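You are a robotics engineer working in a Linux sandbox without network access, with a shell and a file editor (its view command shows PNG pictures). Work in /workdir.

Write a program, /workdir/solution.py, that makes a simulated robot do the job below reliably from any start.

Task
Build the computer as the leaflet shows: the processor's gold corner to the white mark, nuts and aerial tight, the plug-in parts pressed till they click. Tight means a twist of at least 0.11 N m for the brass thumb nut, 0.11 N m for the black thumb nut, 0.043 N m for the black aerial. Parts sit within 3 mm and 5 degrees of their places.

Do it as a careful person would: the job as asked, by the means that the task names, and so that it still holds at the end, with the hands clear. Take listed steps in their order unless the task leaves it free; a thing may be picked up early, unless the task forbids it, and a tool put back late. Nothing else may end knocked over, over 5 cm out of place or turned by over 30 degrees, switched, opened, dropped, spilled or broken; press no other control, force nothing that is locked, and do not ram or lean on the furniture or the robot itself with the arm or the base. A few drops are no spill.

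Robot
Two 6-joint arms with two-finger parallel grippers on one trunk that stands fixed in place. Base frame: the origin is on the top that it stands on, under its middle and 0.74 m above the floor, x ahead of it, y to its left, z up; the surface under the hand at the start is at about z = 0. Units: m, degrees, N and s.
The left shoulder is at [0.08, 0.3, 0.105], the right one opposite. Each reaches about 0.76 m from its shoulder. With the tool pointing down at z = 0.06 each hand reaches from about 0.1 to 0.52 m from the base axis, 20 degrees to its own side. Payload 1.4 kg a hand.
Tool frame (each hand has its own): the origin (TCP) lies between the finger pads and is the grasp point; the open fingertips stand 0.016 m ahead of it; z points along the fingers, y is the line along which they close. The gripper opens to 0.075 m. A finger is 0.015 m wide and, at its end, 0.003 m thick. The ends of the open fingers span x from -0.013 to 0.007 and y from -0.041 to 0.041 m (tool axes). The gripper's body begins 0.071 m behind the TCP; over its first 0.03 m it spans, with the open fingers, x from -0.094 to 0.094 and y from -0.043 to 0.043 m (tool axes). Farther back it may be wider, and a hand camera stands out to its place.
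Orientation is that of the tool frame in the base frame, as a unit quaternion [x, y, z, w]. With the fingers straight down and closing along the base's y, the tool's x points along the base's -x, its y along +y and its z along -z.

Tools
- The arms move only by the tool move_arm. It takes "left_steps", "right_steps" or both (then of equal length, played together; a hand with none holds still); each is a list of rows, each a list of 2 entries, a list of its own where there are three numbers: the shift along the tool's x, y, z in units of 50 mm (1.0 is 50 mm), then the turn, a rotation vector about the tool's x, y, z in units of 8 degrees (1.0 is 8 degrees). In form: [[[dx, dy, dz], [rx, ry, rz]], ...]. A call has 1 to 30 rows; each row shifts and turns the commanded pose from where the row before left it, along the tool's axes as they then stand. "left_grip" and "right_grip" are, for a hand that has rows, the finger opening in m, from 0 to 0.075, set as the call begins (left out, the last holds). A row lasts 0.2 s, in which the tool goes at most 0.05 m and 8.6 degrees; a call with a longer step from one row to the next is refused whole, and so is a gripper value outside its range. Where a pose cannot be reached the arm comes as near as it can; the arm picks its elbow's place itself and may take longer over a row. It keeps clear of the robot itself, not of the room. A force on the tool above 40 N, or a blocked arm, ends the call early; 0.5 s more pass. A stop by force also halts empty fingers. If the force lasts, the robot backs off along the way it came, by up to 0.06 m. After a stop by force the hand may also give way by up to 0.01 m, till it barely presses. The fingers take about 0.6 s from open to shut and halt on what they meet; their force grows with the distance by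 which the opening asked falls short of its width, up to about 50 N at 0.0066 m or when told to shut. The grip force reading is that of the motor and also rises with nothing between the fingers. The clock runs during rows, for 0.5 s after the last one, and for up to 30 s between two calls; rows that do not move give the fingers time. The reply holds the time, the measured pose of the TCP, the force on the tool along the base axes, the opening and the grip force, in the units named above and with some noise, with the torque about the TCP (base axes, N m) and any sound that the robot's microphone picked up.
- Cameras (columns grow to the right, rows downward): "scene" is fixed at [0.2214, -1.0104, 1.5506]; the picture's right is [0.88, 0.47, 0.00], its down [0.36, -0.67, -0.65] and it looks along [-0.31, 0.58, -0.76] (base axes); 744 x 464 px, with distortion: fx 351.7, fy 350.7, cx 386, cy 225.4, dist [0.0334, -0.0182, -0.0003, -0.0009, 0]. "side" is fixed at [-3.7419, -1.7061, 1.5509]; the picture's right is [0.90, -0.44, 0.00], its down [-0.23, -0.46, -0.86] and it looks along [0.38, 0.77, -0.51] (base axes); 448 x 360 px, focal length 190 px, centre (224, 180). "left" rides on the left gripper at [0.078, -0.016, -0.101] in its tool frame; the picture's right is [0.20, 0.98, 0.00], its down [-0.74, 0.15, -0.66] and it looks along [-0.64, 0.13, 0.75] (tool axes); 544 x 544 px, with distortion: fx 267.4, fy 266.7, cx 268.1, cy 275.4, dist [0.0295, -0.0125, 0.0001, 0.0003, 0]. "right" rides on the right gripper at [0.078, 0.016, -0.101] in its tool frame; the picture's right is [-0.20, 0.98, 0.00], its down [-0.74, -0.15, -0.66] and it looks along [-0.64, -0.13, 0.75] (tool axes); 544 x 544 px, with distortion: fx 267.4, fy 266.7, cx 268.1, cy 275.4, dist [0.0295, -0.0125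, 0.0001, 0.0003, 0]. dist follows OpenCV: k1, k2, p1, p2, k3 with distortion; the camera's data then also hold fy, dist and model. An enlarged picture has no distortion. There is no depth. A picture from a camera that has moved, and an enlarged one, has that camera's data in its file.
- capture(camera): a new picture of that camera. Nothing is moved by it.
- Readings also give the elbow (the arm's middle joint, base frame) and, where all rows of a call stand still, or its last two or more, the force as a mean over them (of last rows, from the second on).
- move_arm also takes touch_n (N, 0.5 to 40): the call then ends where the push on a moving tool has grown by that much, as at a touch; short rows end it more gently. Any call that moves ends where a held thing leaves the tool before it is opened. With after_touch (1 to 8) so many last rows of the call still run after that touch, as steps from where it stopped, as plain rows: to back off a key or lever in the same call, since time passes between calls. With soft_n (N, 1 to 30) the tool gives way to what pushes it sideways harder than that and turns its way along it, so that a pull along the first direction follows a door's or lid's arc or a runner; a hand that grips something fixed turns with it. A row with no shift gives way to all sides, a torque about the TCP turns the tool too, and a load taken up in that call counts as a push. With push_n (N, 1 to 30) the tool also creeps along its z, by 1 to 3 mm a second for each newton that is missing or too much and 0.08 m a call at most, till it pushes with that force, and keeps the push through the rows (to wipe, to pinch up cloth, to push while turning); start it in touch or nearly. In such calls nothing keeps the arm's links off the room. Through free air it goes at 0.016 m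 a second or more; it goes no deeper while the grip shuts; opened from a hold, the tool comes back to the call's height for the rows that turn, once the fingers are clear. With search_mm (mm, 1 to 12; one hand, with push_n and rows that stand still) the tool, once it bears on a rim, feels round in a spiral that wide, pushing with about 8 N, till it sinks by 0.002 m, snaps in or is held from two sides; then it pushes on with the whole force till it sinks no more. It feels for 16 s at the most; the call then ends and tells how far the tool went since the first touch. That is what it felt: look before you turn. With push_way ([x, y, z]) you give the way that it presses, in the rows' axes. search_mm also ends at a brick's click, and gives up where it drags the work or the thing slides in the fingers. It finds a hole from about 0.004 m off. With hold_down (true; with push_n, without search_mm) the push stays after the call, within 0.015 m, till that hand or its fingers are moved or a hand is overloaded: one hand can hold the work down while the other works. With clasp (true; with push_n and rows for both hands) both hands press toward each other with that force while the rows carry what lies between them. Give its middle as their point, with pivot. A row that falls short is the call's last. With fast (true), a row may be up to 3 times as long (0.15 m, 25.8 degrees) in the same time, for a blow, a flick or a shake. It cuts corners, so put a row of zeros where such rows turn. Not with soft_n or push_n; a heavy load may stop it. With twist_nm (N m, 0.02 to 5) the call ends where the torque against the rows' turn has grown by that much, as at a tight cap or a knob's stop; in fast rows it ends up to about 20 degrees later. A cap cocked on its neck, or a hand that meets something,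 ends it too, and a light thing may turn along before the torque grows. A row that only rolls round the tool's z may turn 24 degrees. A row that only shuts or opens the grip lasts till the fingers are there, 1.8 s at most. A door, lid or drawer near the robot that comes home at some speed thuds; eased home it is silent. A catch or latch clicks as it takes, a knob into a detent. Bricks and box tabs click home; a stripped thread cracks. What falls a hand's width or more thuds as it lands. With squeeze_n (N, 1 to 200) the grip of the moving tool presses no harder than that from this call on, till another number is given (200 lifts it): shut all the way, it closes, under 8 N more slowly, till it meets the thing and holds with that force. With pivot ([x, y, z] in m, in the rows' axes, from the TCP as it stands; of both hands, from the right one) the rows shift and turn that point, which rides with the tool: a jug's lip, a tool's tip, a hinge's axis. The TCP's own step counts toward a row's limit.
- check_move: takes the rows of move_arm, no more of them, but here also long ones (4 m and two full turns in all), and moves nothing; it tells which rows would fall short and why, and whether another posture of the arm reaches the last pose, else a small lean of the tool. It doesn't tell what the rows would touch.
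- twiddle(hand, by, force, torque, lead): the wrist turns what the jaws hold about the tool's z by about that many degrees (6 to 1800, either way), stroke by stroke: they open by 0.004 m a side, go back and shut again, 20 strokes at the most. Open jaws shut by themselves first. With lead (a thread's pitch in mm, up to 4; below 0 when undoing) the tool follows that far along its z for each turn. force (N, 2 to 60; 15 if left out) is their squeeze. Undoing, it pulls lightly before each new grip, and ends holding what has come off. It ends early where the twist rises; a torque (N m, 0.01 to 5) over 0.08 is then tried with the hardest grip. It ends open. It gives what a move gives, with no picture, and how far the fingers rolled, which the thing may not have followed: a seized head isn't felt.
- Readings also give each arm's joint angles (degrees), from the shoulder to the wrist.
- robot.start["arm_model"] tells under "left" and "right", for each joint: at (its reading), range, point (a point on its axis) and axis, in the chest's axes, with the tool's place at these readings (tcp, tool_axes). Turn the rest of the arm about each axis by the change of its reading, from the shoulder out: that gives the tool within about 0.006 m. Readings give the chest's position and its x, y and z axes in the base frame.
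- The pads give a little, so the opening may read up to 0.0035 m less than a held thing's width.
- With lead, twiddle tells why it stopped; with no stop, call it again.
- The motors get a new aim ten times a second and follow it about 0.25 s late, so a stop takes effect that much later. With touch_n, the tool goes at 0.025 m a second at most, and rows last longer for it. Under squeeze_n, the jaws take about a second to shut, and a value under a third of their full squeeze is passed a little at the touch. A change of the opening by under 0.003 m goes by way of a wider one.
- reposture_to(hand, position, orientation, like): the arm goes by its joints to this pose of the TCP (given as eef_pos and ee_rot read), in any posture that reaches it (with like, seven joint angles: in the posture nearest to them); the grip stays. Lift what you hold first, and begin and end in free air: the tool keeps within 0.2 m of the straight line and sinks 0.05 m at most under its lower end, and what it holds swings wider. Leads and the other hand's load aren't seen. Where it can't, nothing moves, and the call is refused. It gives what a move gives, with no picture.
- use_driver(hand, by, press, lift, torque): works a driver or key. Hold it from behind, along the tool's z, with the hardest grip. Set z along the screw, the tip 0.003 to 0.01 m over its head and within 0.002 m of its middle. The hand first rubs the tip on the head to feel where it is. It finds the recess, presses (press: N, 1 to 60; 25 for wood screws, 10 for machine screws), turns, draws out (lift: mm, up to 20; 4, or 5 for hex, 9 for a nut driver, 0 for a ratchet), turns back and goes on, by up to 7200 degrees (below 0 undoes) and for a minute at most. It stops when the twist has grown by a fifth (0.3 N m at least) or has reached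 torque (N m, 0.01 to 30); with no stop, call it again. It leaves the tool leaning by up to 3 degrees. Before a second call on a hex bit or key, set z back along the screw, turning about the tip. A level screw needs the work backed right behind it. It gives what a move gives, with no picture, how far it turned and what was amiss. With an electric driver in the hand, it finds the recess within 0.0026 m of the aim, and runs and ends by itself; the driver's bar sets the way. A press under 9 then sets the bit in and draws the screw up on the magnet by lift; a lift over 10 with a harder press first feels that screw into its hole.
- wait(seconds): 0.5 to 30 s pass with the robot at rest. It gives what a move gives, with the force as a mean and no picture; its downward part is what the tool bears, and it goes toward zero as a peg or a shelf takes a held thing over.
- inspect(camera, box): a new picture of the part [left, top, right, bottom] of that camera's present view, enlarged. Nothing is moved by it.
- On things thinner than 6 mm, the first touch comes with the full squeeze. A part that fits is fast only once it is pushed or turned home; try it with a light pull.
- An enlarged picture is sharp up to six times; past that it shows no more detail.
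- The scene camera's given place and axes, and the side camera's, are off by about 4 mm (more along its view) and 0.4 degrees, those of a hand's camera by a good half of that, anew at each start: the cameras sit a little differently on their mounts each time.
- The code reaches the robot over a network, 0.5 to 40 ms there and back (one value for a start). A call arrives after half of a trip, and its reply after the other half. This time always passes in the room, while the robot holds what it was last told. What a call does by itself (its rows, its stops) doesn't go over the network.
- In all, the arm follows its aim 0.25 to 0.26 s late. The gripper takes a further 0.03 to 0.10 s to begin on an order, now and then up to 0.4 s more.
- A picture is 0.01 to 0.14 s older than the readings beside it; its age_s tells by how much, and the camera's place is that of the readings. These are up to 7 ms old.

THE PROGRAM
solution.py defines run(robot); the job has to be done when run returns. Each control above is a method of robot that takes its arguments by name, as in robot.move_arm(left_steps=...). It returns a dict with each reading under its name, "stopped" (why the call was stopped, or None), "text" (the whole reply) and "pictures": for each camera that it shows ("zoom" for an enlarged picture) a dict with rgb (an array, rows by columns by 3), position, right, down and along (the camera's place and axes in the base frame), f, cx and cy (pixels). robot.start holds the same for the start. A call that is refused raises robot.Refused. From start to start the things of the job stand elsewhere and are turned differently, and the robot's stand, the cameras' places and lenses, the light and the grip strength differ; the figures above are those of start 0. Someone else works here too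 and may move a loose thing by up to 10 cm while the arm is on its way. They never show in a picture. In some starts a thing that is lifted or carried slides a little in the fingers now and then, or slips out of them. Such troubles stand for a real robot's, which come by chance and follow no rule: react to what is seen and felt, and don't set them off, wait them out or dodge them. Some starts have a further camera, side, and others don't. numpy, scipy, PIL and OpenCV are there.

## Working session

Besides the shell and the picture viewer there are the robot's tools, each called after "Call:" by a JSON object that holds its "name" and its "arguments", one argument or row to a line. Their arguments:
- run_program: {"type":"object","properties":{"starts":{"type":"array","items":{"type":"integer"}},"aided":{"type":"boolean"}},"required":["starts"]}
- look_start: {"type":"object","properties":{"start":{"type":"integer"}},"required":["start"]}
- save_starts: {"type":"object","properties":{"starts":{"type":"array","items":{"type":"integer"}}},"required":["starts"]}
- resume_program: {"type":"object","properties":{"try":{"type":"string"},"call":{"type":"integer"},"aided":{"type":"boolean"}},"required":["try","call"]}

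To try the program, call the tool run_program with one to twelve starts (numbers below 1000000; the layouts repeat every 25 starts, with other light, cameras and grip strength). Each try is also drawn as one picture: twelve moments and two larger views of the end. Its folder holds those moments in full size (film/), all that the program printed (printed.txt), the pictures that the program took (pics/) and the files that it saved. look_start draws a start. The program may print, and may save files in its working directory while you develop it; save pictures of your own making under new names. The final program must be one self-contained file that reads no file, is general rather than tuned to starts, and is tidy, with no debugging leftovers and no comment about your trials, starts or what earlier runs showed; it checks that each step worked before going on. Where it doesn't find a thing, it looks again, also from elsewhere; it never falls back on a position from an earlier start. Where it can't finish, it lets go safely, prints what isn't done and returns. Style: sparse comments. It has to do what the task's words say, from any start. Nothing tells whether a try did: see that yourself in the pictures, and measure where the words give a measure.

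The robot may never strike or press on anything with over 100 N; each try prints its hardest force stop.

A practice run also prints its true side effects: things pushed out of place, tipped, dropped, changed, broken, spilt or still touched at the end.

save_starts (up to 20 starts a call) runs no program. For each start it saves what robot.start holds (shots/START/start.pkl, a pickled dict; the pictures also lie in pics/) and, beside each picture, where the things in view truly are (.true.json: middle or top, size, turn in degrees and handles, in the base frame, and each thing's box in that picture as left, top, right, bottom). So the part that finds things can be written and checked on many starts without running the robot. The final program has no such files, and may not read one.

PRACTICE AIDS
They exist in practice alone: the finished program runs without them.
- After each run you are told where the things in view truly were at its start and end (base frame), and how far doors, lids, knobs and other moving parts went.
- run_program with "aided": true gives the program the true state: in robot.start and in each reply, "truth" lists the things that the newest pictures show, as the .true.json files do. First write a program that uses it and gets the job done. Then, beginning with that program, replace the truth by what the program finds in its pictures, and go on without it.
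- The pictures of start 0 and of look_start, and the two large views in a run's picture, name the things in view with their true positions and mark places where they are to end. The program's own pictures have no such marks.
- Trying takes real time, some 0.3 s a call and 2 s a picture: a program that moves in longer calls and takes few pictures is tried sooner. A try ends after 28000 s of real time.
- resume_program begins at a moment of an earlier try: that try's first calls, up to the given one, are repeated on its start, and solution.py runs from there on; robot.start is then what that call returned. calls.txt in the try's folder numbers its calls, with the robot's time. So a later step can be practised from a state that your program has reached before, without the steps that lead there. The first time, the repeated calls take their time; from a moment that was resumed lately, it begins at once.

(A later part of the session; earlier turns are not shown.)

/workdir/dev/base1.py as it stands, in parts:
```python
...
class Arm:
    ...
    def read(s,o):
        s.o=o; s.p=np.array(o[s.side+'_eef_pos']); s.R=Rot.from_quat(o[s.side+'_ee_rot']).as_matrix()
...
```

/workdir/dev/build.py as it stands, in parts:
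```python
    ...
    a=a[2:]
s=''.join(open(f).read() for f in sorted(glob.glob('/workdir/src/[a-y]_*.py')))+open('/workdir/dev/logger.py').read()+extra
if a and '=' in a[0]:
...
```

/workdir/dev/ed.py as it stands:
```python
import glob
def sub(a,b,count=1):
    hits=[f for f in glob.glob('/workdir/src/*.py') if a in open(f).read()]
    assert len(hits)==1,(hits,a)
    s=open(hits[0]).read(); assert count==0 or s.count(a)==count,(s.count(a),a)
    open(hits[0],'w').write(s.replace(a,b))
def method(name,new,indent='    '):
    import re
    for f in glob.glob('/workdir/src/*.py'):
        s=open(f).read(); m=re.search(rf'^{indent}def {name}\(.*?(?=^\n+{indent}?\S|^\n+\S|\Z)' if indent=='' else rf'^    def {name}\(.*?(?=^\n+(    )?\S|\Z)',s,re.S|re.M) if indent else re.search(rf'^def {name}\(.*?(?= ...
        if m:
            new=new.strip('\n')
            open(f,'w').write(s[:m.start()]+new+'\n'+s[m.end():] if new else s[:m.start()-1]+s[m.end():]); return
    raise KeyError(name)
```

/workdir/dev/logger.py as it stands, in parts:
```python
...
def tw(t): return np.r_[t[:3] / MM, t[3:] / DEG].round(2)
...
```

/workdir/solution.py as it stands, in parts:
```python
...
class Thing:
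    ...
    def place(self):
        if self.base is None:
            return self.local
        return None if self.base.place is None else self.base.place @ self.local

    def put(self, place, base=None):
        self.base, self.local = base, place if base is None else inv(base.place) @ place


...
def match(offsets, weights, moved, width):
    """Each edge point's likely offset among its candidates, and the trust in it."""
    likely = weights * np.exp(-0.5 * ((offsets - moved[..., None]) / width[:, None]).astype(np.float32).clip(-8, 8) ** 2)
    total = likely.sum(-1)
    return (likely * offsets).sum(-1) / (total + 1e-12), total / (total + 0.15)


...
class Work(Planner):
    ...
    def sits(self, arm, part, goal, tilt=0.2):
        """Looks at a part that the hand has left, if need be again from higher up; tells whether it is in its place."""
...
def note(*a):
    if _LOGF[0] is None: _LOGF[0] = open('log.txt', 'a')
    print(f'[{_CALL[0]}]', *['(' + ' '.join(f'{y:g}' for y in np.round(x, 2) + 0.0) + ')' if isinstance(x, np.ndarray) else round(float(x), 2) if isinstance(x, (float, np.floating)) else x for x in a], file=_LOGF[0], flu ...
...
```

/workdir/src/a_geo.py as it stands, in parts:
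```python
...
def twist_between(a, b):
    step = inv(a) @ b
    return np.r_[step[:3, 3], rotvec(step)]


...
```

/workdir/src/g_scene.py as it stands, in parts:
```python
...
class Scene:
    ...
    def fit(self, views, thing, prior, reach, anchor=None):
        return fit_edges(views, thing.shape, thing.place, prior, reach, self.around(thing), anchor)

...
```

```bash
cd /workdir; cat src/i_screw.py src/j_job.py; sed -n 165,245p src/h_work.py
```

```text
# ---------------------------------------------------------------- screwing

PITCH = 0.7
LIGHT_SQUEEZE = 14
WRIST_BEND = 80 * DEG


class Stud:
    """A hand that turns a round part on an upright stud, stroke by stroke, between two yaws."""

    def __init__(self, arm, handling, seat, grip, yaws):
        self.arm, self.handling, self.seat, self.grip = arm, handling, seat, grip
        self.first, self.last = yaws[0], yaws[-1]
        self.height = 1.5
        self.trims = {}

    def tool(self, yaw):
        return self.seat @ at(z=self.height, yaw=yaw) @ self.grip

    def yaw(self):
        middle = (self.first + self.last) / 2
        return middle + wrap(yaw_of(inv(self.seat) @ self.arm.place @ inv(self.grip)) - middle)

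    def swing(self, yaw, squeeze):
        """Shuts the fingers with a force, or with 0 opens them, and turns to a yaw; returns how far clockwise that was."""
        arm, start = self.arm, self.yaw()
        stations = [arm.command]
        for between in np.linspace(start, yaw, int(abs(start - yaw) / 18) + 2)[1:]:
            joints = arm.solve(self.tool(between), stations[-1])
            if joints is None:
                raise Trouble(f"the {arm.side} arm cannot turn that far")
            stations.append(joints + arm.trim)
        arm.send(stations, rest=1, grip=0 if squeeze else self.handling.opening, squeeze_n=squeeze or 200, fast=True)
        return start - self.yaw()

    def stroke(self, yaw, squeeze):
        """A swing with the trim that suits its direction, which is learnt while the fingers are open."""
        arm, clockwise = self.arm, yaw < self.yaw()
        arm.trim = self.trims.get(clockwise, arm.trim)
        turned = self.swing(yaw, squeeze)
        note("  stroke", turned, (apply(arm.place, PINCH) - apply(self.tool(yaw), PINCH)) / MM, arm.opening / MM, arm.force, arm.torque @ arm.place[:3, 2])
        if not squeeze and abs(self.yaw() - yaw) < 4:
            if np.abs(arm.steer(self.tool(yaw), PINCH)).max() > 2 and arm.arrive(self.tool(yaw), PINCH, 2) > 7:
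                raise Trouble("the fingers have strayed from the stud")
        self.trims[clockwise] = arm.trim
        return turned

    def effort(self):
        arm = self.arm
        by_lag = 0.87 * STIFFNESS[5] * (arm.command - arm.joints)[5]
        return (by_lag - arm.torque @ arm.place[:3, 2]) / 2 / -self.grip[2, 2]

    def tighten(self):
        """Tries the part with a hard grip, in small steps while it resists; tells whether it is tight."""
        idle, twists, self.height = [], [], 0
        for yaw in self.first - np.array([3, 5]):
            self.swing(yaw, 0)
            idle.append(self.effort())
        for yaw in np.arange(self.first - 9, self.last, -4):
            self.swing(yaw, self.handling.squeeze)
            twists.append(self.effort() - np.mean(idle))
            if len(twists) > 3 and (min(twists[-3:]) > self.handling.twist or np.mean(twists[-3:]) < 0.06):
                break
        note("tighten", np.array(idle), np.array(twists), self.arm.opening / MM)
        if self.arm.opening / MM < self.handling.width / 2:
            raise Trouble("there is nothing on the stud")
        return min(twists[-3:]) > self.handling.twist

    def run_down(self, left):
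        """Turns a part home, some degrees away, with a grip that slips before the thread is strained; tells whether it got tight."""
        turned, trial = 0, left + 90
        while turned < left + 7 * 360:
            height = 1.5 + PITCH * max(left - turned - 540, 0) / 360
            self.height = height - 2 * (turned < left / 6)
            turned += max(self.stroke(self.last, LIGHT_SQUEEZE), 20)
            self.height = height
            self.stroke(self.first, 0)
            if turned > trial:
                self.watch(round(turned))
                if self.tighten():
                    return True
                trial = turned + 180
        return False

    def slacken(self, angle):
        count = int(angle / (self.first - self.last)) + 1
        for _ in range(count):
            self.stroke(self.last, 0)
            self.stroke(self.last + angle / count, 200)


class Screwing(Work):
    def arc(self, arm, part, handling, grip, seat):
        """The longest run of yaws through which the hand can turn the part on its seat, clockwise."""
        def reaches(yaw, height):
            joints = arm.solve(seat @ at(z=height, yaw=yaw) @ grip)
            return joints is not None and arm.chain.margin(joints) > 2.5 and joints[3] + arm.calibration.errors[3] < WRIST_BEND

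        points, things, runs = hand_points(handling.opening * MM), arm.surroundings(part), [[]]
        for yaw in arm.bearing(seat[:3, 3]) - yaw_of(seat) + np.arange(110, -111, -10):
            if reaches(yaw, 8) and clearance(apply(seat @ at(z=2, yaw=yaw) @ grip, points), things) > 3:
                runs[-1].append(yaw)
            else:
                runs.append([])
        yaws = max(runs, key=len)
        return yaws if len(yaws) > 3 and reaches(yaws[len(yaws) // 3], handling.rise + 9) else []

    def stud(self, arm, part, handling, seat):
        """Chooses the hand's lean for a stud; returns it with the stud and the yaw at which to come down."""
        arcs = {lean: self.arc(arm, part, handling, hand_pose(*handling.point, 0, lean), seat) for lean in handling.leans}
        note("arcs", [(round(a[0]), round(a[-1])) if a else None for a in arcs.values()])
        lean = max(arcs, key=lambda lean: arcs[lean] and len(arcs[lean]) + 30 * np.cos(lean * DEG) or 0)
        if not arcs[lean]:
            raise Trouble(f"there is no room to turn the {part.name}")
        return lean, Stud(arm, handling, seat, hand_pose(*handling.point, 0, lean), arcs[lean]), arcs[lean][len(arcs[lean]) // 3]

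    def screw(self, arm, part, handling, carrier, seat, slack=0):
        """Sets a part on a stud of the carrier, unless it is there already, tightens it and turns it back by slack."""
        seat, base = carrier.place @ seat, self.board
        lean, stud, yaw = self.stud(arm, part, handling, seat)
        stud.watch = lambda tag="": (arm.look(apply(seat, part.shape.points)), truth(self, part, tag))
        if part.base is base:
            tool = stud.tool(yaw)
            arm.travel(raised(tool, 45), grip=handling.opening)
            self.align(arm, [arm.look()], base)
            arm.settle(tool, PINCH, [height for height in (24, 19, 12, 6, 2, 0) if arm.solve(raised(tool, height + 3)) is not None])
            left = 0
        else:
            self.pick(arm, part, dataclasses.replace(handling, leans=(lean,)), seat)
            for tool, point in self.offers(arm, part, handling, base, seat @ at(yaw=yaw)):
                arm.settle(tool, point, np.r_[np.arange(arm.above(tool, point) - 3, 0, -3), 0], free=False)
                if arm.press(tool, point, 2.5) < handling.rise - 5:
                    break
            part.put(seat, base)
            left = 360 * handling.turns
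            stud.watch()
        if not stud.run_down(left):
            raise Trouble(f"the {part.name} does not get tight")
        if slack:
            stud.watch("tight")
            stud.slacken(slack)
        self.withdraw(arm, handling.opening)
        if not self.sits(arm, part, seat):
            note("DOUBT")
            print(f"The {part.name} is tight, but may not be all the way down.")


# ---------------------------------------------------------------- the job

BOARD = Handling(23.7, (72, 8, 14), (-90,), (0, 6), rise=14, pinches=[(23.7, X, (72, 8, 14))])
NUT = Handling(21, (0, 0, 14.5), (0,), (8, 14, 20, 26, 32), rise=12.7, room=9, beyond=0.35, turns=6, twist=0.3,
               pinches=[(21, Y, (0, 0, 12))], asides=(-22, 0, 22))
BRASS_NUT = dataclasses.replace(NUT, beyond=1.2)
PROCESSOR = Handling(38, (0, 0, 8.4), (0, 180), (0, 4), rise=3.2, tolerance=0.8, depth=2.0,
                     pinches=[(38, X, (0, 0, 2)), (38, Y, (0, 0, 2))])
SINK = Handling(56, (0, 0, 23), (0,), (-24, -16, -8, 0, 8, 16), rise=17, room=14, pinches=[(56, Y, (0, 0, 22)), (56, X, (0, 21, 14))])
SUPPLY = Handling(54.5, (0, 0, 34), (0, 180), (-8, 0, 8, 16), rise=9.5, room=14,
                  pinches=[(54.5, Y, (0, 0, 22)), (54.5, Y, (0, 0, 34)), (44.5, Z, (0, 0, 22))])
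FAN = Handling(55.7, (0, 0, 10.5), (0,), (0, 8), rise=7.5, clicks=True, pinches=[(55.7, Y, (0, 0, 7.5))])
MEMORY = Handling(6.2, (0, 0, 29), (0,), (8, 16, 24), rise=6, lift=26, clicks=True,
                  stowed=[(0, 0), *itertools.product((-45, 0, 45), (-90, 90))],
                  pinches=[(6.2, Y, (0, 0, 24)), (6.2, Y, (40, 0, 24)), (33.6, Z, (0, 0, 16.8)), (33.6, Z, (50, 0, 16.8))])
DISK = Handling(70, (0, 0, 70), (0,), (20, 27, 34), rise=22.3, lift=24, clicks=True, stowed=[(0, 0)],
                pinches=[(70, Y, (0, 0, z)) for z in (30, 50, 70)] + [(9.6, X, (0, y, z)) for y in (-20, 20) for z in (50, 80)])
CARD = Handling(9.7, (-4.05, 0, 50), (90,), (10, 16, 22, 28), rise=9.15, lift=18, clicks=True, stowed=[(0, 0)],
                pinches=[(9.7, X, (-4.05, -6, 46)), (14.5, X, (-6.45, 36, 45)), (62, Z, (0, 0, 31))])
STICK = Handling(17, (0, 0, 42), (0,), (30, 36, 42), rise=9.3, lift=16, clicks=True, stowed=[(0, 0)],
                 pinches=[(17.5, Y, (0, 0, 28)), (17.5, Y, (0, 0, 40)), (7.75, X, (0, 0, 38))])
AERIAL = Handling(9.4, (0, 0, 72), (0,), (26, 32, 38, 44), rise=11, lift=16, turns=3, squeeze=30, twist=0.09,
                  pinches=[(9.4, Y, (0, 0, 72)), (11, Y, (0, 0, 45))])


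class Job(Screwing):
    def __init__(self, robot):
        super().__init__(robot)
        self.handlings = {part: handling for _, _, part, handling, *_ in self.steps()}

    def steps(self):
        """The leaflet's steps: a name, the arm, the part, its handling, what it goes onto and its seats there."""
        left, right, frame, board, brass, black = self.left, self.right, self.frame, self.board, self.brass, self.black
        return [
            ("main board", left, board, BOARD, frame, at(0, 55, 11.6)),
            ("brass nut A", right, brass[0], BRASS_NUT, frame, at(-77, 132, 11.1)),
            ("brass nut B", right, brass[1], BRASS_NUT, frame, at(77, -22, 11.1)),
            ("processor", left, self.processor, PROCESSOR, board, at(0.2, 28.3, 5.4)),
            ("heat sink", left, self.sink, SINK, board, at(0, 28, 9.3)),
            # The first nut is left slack till the second is on, so that the heat sink is drawn down level.
            ("far black nut", right, black[0], NUT, board, at(43, 28, 41.3), 240),
            ("near black nut", right, black[1], NUT, board, at(-43, 28, 41.3)),
            ("tightening the far black nut", right, black[0], NUT, board, at(43, 28, 41.3)),
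            ("power supply", right, self.supply, SUPPLY, frame, at(42, -98, 1)),
            ("fan", left, self.fan, FAN, board, at(0, 28, 41.3)),
            ("first memory stick", right, self.memory[0], MEMORY, board, at(4, -30)),
            ("second memory stick", right, self.memory[1], MEMORY, board, at(4, -55)),
            ("first disk", right, self.disks[0], DISK, frame, at(-42, -98, 1)),
            ("second disk", right, self.disks[1], DISK, frame, at(-80, -98, 1)),
            ("network card", right, self.card, CARD, board, at(-76, 8)),
            ("boot stick", right, self.stick, STICK, board, at(72, 30, 23.5)),
            ("aerial", right, self.aerial, AERIAL, board, at(72, -2, 28)),
        ]

    def perform(self, arm, part, handling, *where):
        for tries_left in range(4, -1, -1):
            try:
                return (self.screw if handling.turns else self.mount)(arm, part, handling, *where)
            except Exception as trouble:
                note("RETRY", str(trouble), "" if isinstance(trouble, Trouble) else _tb.format_exc())
                self.let_go(arm, handling.opening)
                if not tries_left:
                    raise
                print(f"Trying again, as {trouble}.")

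    def park(self):
        for arm in (self.left, self.right):
                arm.park()


def run(robot):
    job = Job(robot)
    undone = [name for name, *_ in job.steps()]
    try:
        job.survey()
        for name, *step in job.steps():
            note("=====", name, _TIME[0])
            job.perform(*step)
            undone.remove(name)
    except Exception as trouble:
        note("STOPPED", _tb.format_exc())
        print(f"Stopped, as {trouble}. Not done: {', '.join(undone)}.")
    else:
        print("The computer is built.")
    job.park()
                return True
            aim = pose(apply(tool, point)) @ offset @ pose(-apply(tool, point)) @ tool
            arm.press(aim, point, force)
            arm.steer(aim, point, free=False)
        return arm.above(tool, point) < max(handling.inside + 1.2, 3)

    def offers(self, arm, part, handling, base, goal):
        """Yields each time that the held part has entered its seat; lifts it out again for the next time."""
        rise, foot, arm.heard = handling.rise, part.shape.foot(goal), ""
        arm.travel(raised(goal @ inv(part.local), rise + 16))
        self.sight(arm, part, base)
        for offset in [(0, 0)] * 2 + ring(1.2, 5):
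            arm.settle(goal @ inv(part.local), apply(part.local, foot), rise + np.array([9, 6]))
            self.sight(arm, part, base)
            aim = offset + handling.beyond * unit((goal - arm.place @ arm.mount)[:2, 3])
            tool, point, trim = at(*aim) @ goal @ inv(part.local), apply(part.local, foot), arm.trim.copy()
            truth(self, part)
            if self.enter(arm, tool, point, handling):
                yield pose((apply(arm.place, point) - apply(tool, point)) * [1, 1, 0]) @ tool, point
            note("MISSED", offset)
            arm.trim = trim
            arm.go(raised(tool, arm.above(tool, point)), raised(tool, rise + 12), pace=4, rest=0)
        raise Trouble(f"the {part.name} does not go in")

    def withdraw(self, arm, opening):
        arm.send([arm.joints], pace=8, rest=0)
        arm.grip(opening, squeeze_n=200)
        arm.trim = arm.drag(arm.joints)
        arm.send([joints + arm.trim for joints in arm.climb(arm.joints, arm.place[2, 3] / MM + 40, straight=True)[1:]], pace=10)

    def sits(self, arm, part, goal, tilt=0.2):
        """Looks at a part that the hand has left, if need be again from higher up; tells whether it is in its place."""
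        for _ in range(2):
            views = [arm.look(), arm.look(apply(part.place, part.shape.points))]
            self.align(arm, views, part.base)
            fit = self.fit(views, part, spread(1.5, 1.5, 0.7, tilt, tilt, 1), 4, goal)
            part.put(fit.place, part.base)
            miss = twist_between(goal, part.place)
            note("check", part.name, fit.merit, tw(miss))
            truth(self, part)
            if (fit.merit > 0.3 and np.linalg.norm(miss[:3]) < 3 * MM and abs(miss[5]) < 3 * DEG
                    and np.linalg.norm(miss[3:5]) < min(2.9 * DEG, 2.4 * MM / part.shape.radius)):
                return True
            self.withdraw(arm, arm.opening / MM)
        return False

    def mount(self, arm, part, handling, base, seat):
        """Fits a part into its seat on base."""
        goal = self.pick(arm, part, handling, base.place @ seat)
        for tool, point in self.offers(arm, part, handling, base, goal):
            arm.settle(tool, point, np.r_[np.arange(arm.above(tool, point) - 4, 0, -4), -1], free=False)
            for force in (4, 4, 7, 10, 13, 16, 19) if handling.clicks else (4, 4, 7):
                height = arm.press(tool, point, force)
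                if "snap" in arm.heard:
                    break
            arm.press(tool, point, 0)
            if "snap" in arm.heard if handling.clicks else height < 3:
                break
        part.put(part.place, base)
        self.withdraw(arm, handling.opening)
        if handling.clicks:
            note("sits", self.sits(arm, part, goal))
            part.put(goal, base)
        elif not self.sits(arm, part, goal, 3):
            raise Trouble(f"the {part.name} does not sit right")

    def let_go(self, arm, opening):
        """Frees the hand after trouble: what it holds goes back where it came from, or else straight down."""
        for part in arm.load():
                return self.lay(arm, part, self.handlings[part], self.origin)
        for part in arm.load():
                arm.settle(arm.place, part.local[:3, 3], -np.arange(4, arm.place[2, 3] / MM, 4), free=False)
            part.put(part.place)
            self.withdraw(arm, max(opening, arm.opening / MM + 6))
```

```bash
cd /workdir; grep -h "sits" runs/03[5-7]_*/log.txt | awk '{print $3}' | sort | uniq -c; grep -B6 "sits False" runs/03[5-7]_*/log.txt | grep "check" | cut -c1-150; grep -c DOUBT runs/03[5-7]_*/log.txt | grep -v ":0"; sed -n 1,164p src/h_work.py
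```

```text
      1 False
    204 True
runs/037_start136/log.txt-[1122] check boot stick 0.8 (-3.14 0.56 0.87 -0.28 0.04 -1.79)
runs/037_start136/log.txt-[1127] check boot stick 0.8 (-3.71 0.49 1.3 -0.26 -0.09 -1.53)


# ---------------------------------------------------------------- picking and placing

class Work(Planner):
    """Moving parts about."""

    def __init__(self, robot):
        super().__init__(robot)
        self.grasp = self.origin = None
        self.handlings = {}

    def spot(self, arm, part):
        """Looks at a part from above its grip; returns it, or what it stands on, if that is missing."""
        views = [arm.look(apply(part.place, part.shape.points))]
        if part.base is None:
            centre = pose(apply(part.place, part.shape.centre))
            fit = self.fit(views, part, about(centre, part.place, spread(8, 8, 1.2, 0.1, 0.1, 4)), 12)
            fit.merit *= colour_share(views[0], part.shape, fit.place) > 0.4
        else:
            views.insert(0, arm.look())
            if not self.align(arm, views, part.base) and part.base is self.stand:
                return self.stand
            stocked = part.base is self.stand
            fit = self.fit(views, part, spread(0.5, 0.5, 0.05, 0.05, 0.05, 0.5) if stocked else spread(3, 3, 2, 1, 1, 3), 3 if stocked else 8)
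        note("spot", part.name, fit.share, fit.merit, tw(twist_between(part.place, fit.place)))
        if fit.merit < 0.36:
            return part
        part.put(fit.place, part.base)
        return None

    def grab(self, arm, part, handling, grip):
        """Lifts a part; returns what is missing instead, if anything is."""
        top = (apply(part.place, part.shape.points)[:, 2].max() - apply(part.place @ grip.tool, PINCH)[2]) / MM + 8
        arm.travel(raised(part.place @ grip.tool, max(40, top + 15)), grip=grip.opening)
        missing = self.spot(arm, part)
        if missing:
            return missing
        tool = part.place @ grip.tool
        stages = [raised(tool @ at(y=-height * tool[2, 1]), height) for height in (top + 7, *np.linspace(top + 3, 2, int(top / 12) + 2))]
        stages = [stage for stage in stages if arm.solve(raised(stage, 3)) is not None]
        if not stages:
            raise Trouble(f"the {part.name} is out of reach")
        way = arm.climb(arm.solve(raised(stages[0], 3)), arm.place[2, 3] / MM - 5, straight=True)
        arm.send([joints + arm.trim for joints in way[::-1]], pace=12, rest=0)
        arm.arrive(stages[0], PINCH, 2.5)
        if (any(arm.settle(stage, PINCH, [0])[2] < -6 for stage in stages[1:])
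                or arm.arrive(raised(tool, -0.7 * grip.spare), PINCH, 0.9 if grip.spare else handling.tolerance) > 3 + 2 * grip.spare):
            self.balked.append(tool)
            raise Trouble(f"something is in the way at the {part.name}")
        arm.grip(0, squeeze_n=200)
        slide = twist_between(tool, arm.place)
        note("shut", arm.opening / MM, tw(slide))
        if not -4 < arm.opening / MM - grip.width < 2:
            self.balked.append(tool)
            if part.base is None and part not in self.supports:
                part.put(None)
            raise Trouble(f"the fingers missed the {part.name}")
        if part in self.supports:
            self.things.append(Thing("support", self.supports.pop(part), local=part.place))
        self.origin = Spot(part.place if part.base else inv(arm.shift) @ part.place, part.base)
        part.base, part.local = arm, inv(nudged(grip.tool @ at(y=-grip.aside), slide * [1, 0, 1, 0, 1, 0]))
        self.grasp = part.local
        arm.trim += arm.sag(arm.joints) + 2 * arm.drag(arm.joints)
        arm.settle(tool, part.local[:3, 3], np.array([0.25, 1]) * handling.lift)
        return None

    def lay(self, arm, part, handling, spot):
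        """Sets the held part down, or feels it into its well of the stand."""
        if spot.base is self.stand:
            stowing = dataclasses.replace(handling, rise=handling.lift - 8, clicks=False)
            tool, point = next(self.offers(arm, part, stowing, spot.base, spot.place))
        else:
            arm.travel(raised(spot.place @ inv(part.local), handling.lift + 8))
            self.sight(arm, part, spot.base)
            tool, point = spot.place @ inv(part.local), apply(part.local, part.shape.foot(spot.place))
            arm.settle(tool, point, handling.lift + np.array([2, 0, -2]))
        arm.settle(tool, point, np.arange(arm.above(tool, point) - 4, -10, -3), free=False)
        part.put(spot.place, spot.base)
        self.withdraw(arm, arm.opening / MM + 12)

    def make_room(self, arm, part, handling, goal):
        """Moves the loose part aside that is most in the way of gripping another; tells whether there was one."""
        loose = {other: other.place for other in arm.surroundings(part) if other.base is None and other in self.handlings}
        for other in loose:
            other.put(None)
        move = self.plan(arm, part, handling, goal)
        for other, place in loose.items():
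            other.put(place)
        if move.cost > AWKWARD:
            return False
        swept = arm.swept(arm.approach(move.start @ move.grip.tool), move.grip.points)
        if clearance(swept, loose) > 8:
            return False
        other = min(loose, key=lambda other: clearance(swept, [other]))
        rests = [spot for spot in self.rests(arm, other, self.handlings[other]) if spot.base is None and spot.place[2, 2] > 0.99]
        rest = min(rests, key=lambda spot: spot.cost - clearance(swept, [Thing(other.name, other.shape, local=spot.place)]))
        note("ROOM", other.name, tp(rest.place))
        self.lay(arm, other, self.handlings[other], Spot(self.pick(arm, other, self.handlings[other], rest.place, clearing=False)))
        return True

    def pick(self, arm, part, handling, goal, clearing=True):
        """Picks a part up, wherever it has got to and however it lies; returns the goal as it suits the grip."""
        (self.right if arm is self.left else self.left).park()
        missing = (part.base or part) if part.place is None else None
        for _ in range(9):
            if missing:
                (self.find_stand if missing is self.stand else self.find)(arm, missing)
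            move, missing = self.plan(arm, part, handling, goal), None
            if move.cost > AWKWARD and clearing and self.make_room(arm, part, handling, goal):
                continue
            if move.grip is None:
                part.put(None)
                raise Trouble(f"there is no way to grip the {part.name}")
            part.put(move.start, part.base)
            missing = self.grab(arm, part, handling, move.grip)
            if not missing and move.end.final:
                return move.end.place
            if not missing:
                self.lay(arm, part, handling, move.end)
                if move.start[2, 2] < 0.99 and not self.examine(arm, part, [part.place]):
                    missing = part
        raise Trouble(f"the {part.name} could not be picked up")

    def align(self, arm, views, base):
        """Corrects the hand's pose by where the first of the views shows base; tells whether it does."""
        fits = [self.fit(views[:1], base, about(arm.place, base.place, spread(*doubt)), reach, arm.shift @ base.place)
                for doubt, reach in (((3, 3, 2, 0.3, 0.3, 1), 7), ((8, 8, 2, 0.3, 0.3, 1), 18))]
        fit = fits[int(fits[1].merit > fits[0].merit + 0.03)]
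        before = arm.place
        if fit.merit > 0.47:
            arm.shift = base.place @ inv(fit.place) @ arm.shift
            arm.refresh()
            for view in views:
                view.camera = arm.place @ arm.mount
        note("base", fits[0].merit, fits[1].merit, tw(twist_between(before, arm.place)))
        return fit.merit > 0.47

    def sight(self, arm, part, base):
        """Finds out where the hand is above base, and how it holds the part, which may have slid in the fingers."""
        views = [arm.look()]
        outline = views[0].outline(part.shape, part.place)[0]
        if len(outline) and part is not self.board:
            views.append(arm.look(apply(part.place, outline)))
        if base:
            self.align(arm, views, base)
        part.local, pinch, ray = self.grasp, arm.place @ pose(PINCH), unit(PINCH - arm.mount[:3, 3])
        depth = np.r_[ray, 0, 0, 0] / (self.handlings[part].depth * MM)
        held = self.fit(views, part, about(pinch, part.place, spread(1, 0.3, 1, 0.1, 0.1, 0.3) + np.outer(depth, depth)), 4)
        slid = self.fit(views, part, about(pinch, part.place, spread(5, 0.3, 5, 0.3, 6, 0.3)), 12)
        shift, turn = np.split(twist_between(pinch, slid.place @ inv(part.place) @ pinch), 2)
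        size = np.linalg.norm([np.cross(shift, ray) / (2 * MM), shift / (4 * MM), turn / (4 * DEG)], axis=1).max()
        note("held", held.merit, tw(twist_between(pinch, held.place @ inv(part.place) @ pinch)), slid.merit, tw(np.r_[shift, turn]), "SLID" * bool(1 < size < 5 and slid.merit > held.merit + 0.04 * (1 + size)))
        part.put(slid.place if 1 < size < 5 and slid.merit > held.merit + 0.04 * (1 + size) else held.place, arm)

    def enter(self, arm, tool, point, handling):
        """Lowers a held part onto the mouth of its seat and slides it about there; tells whether it went in."""
        arm.settle(tool, point, handling.rise + np.array([4.5, 3.5, 2.5]))
        arm.settle(tool, point, handling.rise + np.array([1.5, 0.5, -0.5, -2, -4]), free=False)
        firm = 7 if handling.clicks else 2.5
        wiggle = [(at(), 2.5)] * 3 + [(at(*offset), 2.5) for offset in ring(1.3, 7)] + [(at(), k * firm) for k in (1, 1.5, 2)]
        wiggle += [(at(*offset, 0, (-0.7, 0.7)[k % 2]), firm) for k, offset in enumerate(ring(2.2, 10))] + [(at(), 2 * firm)]
        for offset, force in wiggle:
            if arm.above(tool, point) < handling.inside or "snap" in arm.heard:
```

```bash
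cd /workdir; python - <<'E'
import sys; sys.path.insert(0,'/workdir/dev')
from ed import *
sub('''        if handling.clicks:
            note("sits", self.sits(arm, part, goal))
            part.put(goal, base)
''','''        if handling.clicks:
            if not self.sits(arm, part, goal):
                print(f"The {part.name} has clicked in, but looks a little off its place.")
            part.put(goal, base)
''')
E
cat > dev/final.py <<'E'
import glob,re
s=''.join(open(f).read() for f in sorted(glob.glob('/workdir/src/[a-y]_*.py')))
s=''.join(l for l in s.splitlines(True) if not re.match(r'\s*(note\(|truth\(|self\.watch\(|stud\.watch)',l))
compile(s,'s','exec')
open('/workdir/solution.py','w').write(s)
print(len(s.splitlines()),'lines',len(s),'chars')
E
python dev/final.py; python dev/lint.py solution.py; grep -n "#" solution.py | head -60; grep -n "open(\|pickle\|keep(" solution.py; awk 'length>140' solution.py | wc -l; head -30 solution.py
```

```text
2058 lines 106582 chars
unused local radius in ring
unused local x in rect
unused local y in rect
unused local dx in rect
unused local dy in rect
unused local z in rect
unused local size in lookalikes
unused local opening in finger_shape
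unused local side in finger_shape
unused local opening in finger_blocks
unused local sections in finger_blocks
unused local side in finger_blocks
unused local z in finger_blocks
unused local thick in finger_blocks
unused local ys in hand_points
unused local zs in hand_points
unused local views in candidates
unused local height in candidates
unused local corner in candidates
unused local known in __init__
unused local without in surroundings
unused local points in swept
unused local thing in around
unused local prior in refine
unused local poses in rests
unused local lift in appraise
unused local ways in plan
unused local before in align
unused: ['run']
self/arm attrs never set: []
20:# ---------------------------------------------------------------- poses
102:# ---------------------------------------------------------------- shapes
302:# ---------------------------------------------------------------- the things
463:# ---------------------------------------------------------------- vision
785:# ---------------------------------------------------------------- kinematics
918:# ---------------------------------------------------------------- arms
924:CRAMPED, ROOMY = 140, 190  # mm from the arm's foot
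1201:# ---------------------------------------------------------------- finding things
1390:# ---------------------------------------------------------------- choosing grips
1400:    tool: np.ndarray  # in the part's frame
1403:    spare: bool = False  # only good for moving the part about
1405:    aside: float = 0.0  # how far the closing fingers draw the part
1420:    period: int = 360  # it may be turned by multiples of this
1426:    cost: float = np.inf  # of the pick
1437:    point: tuple  # between the fingertips, in the part's frame
1440:    rise: float  # how far above its seat it first meets the mouth
1441:    room: float = 10.0  # how much wider the fingers open
1442:    lift: float = 20.0  # frees it from where it stood
1444:    depth: float = 0.12  # how far its size in the picture may correct its distance from the camera
1445:    beyond: float = 0.0  # how far past its seat it is aimed, as the camera looks
1447:    turns: float = 0.0  # of its thread
1448:    squeeze: float = 200.0  # N with which it is tightened
1449:    twist: float = 0.0  # N m to which it is tightened
1450:    pinches: tuple = ()  # width, axis and point of each way to take it when it lies badly
1451:    asides: tuple = ()  # how far it may stand off the middle of the fingers, where the robot's own body is in the way
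1452:    stowed: tuple = ()  # the shifts along its x and turns about its y with which it fits into the stand
1604:# ---------------------------------------------------------------- picking and placing
1837:# ---------------------------------------------------------------- screwing
1976:# ---------------------------------------------------------------- the job
2015:            # The first nut is left slack till the second is on, so that the heat sink is drawn down level.
3
"""Builds the spare PC of the leaflet with two arms, guided by the hand cameras."""
import contextlib
import dataclasses
import functools
import itertools

import cv2
import numpy as np
from scipy.spatial.transform import Rotation

MM = 0.001
DEG = np.pi / 180
UP = np.array([0.0, 0.0, 1.0])
DOWN = np.diag([-1.0, 1.0, -1.0])
PINCH = np.array([0.0, 0.0, 0.008])
FINGERTIP = np.array([[-0.006, 0.0, 0.0155], [0.007, 0.0, 0.0155]])
QUARTER_TURNS = Rotation.create_group("O").as_matrix()


# ---------------------------------------------------------------- poses

def rot(vector):
    return cv2.Rodrigues(np.asarray(vector, float))[0]


def rotvec(matrix):
    return Rotation.from_matrix(matrix[:3, :3]).as_rotvec()


def pose(position=(0, 0, 0), rotation=None):
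```

```bash
cd /workdir; python - <<'E'
import sys; sys.path.insert(0,'/workdir/dev')
from ed import *
sub('''        before = arm.place
        if fit.merit > 0.47:''','''        if fit.merit > 0.47:''')
sub('''note("base", fits[0].merit, fits[1].merit, tw(twist_between(before, arm.place)))''','''note("base", fits[0].merit, fits[1].merit)''')
E
python dev/final.py; cp -r src src_bak_0905
```

```text
2057 lines 106555 chars
```

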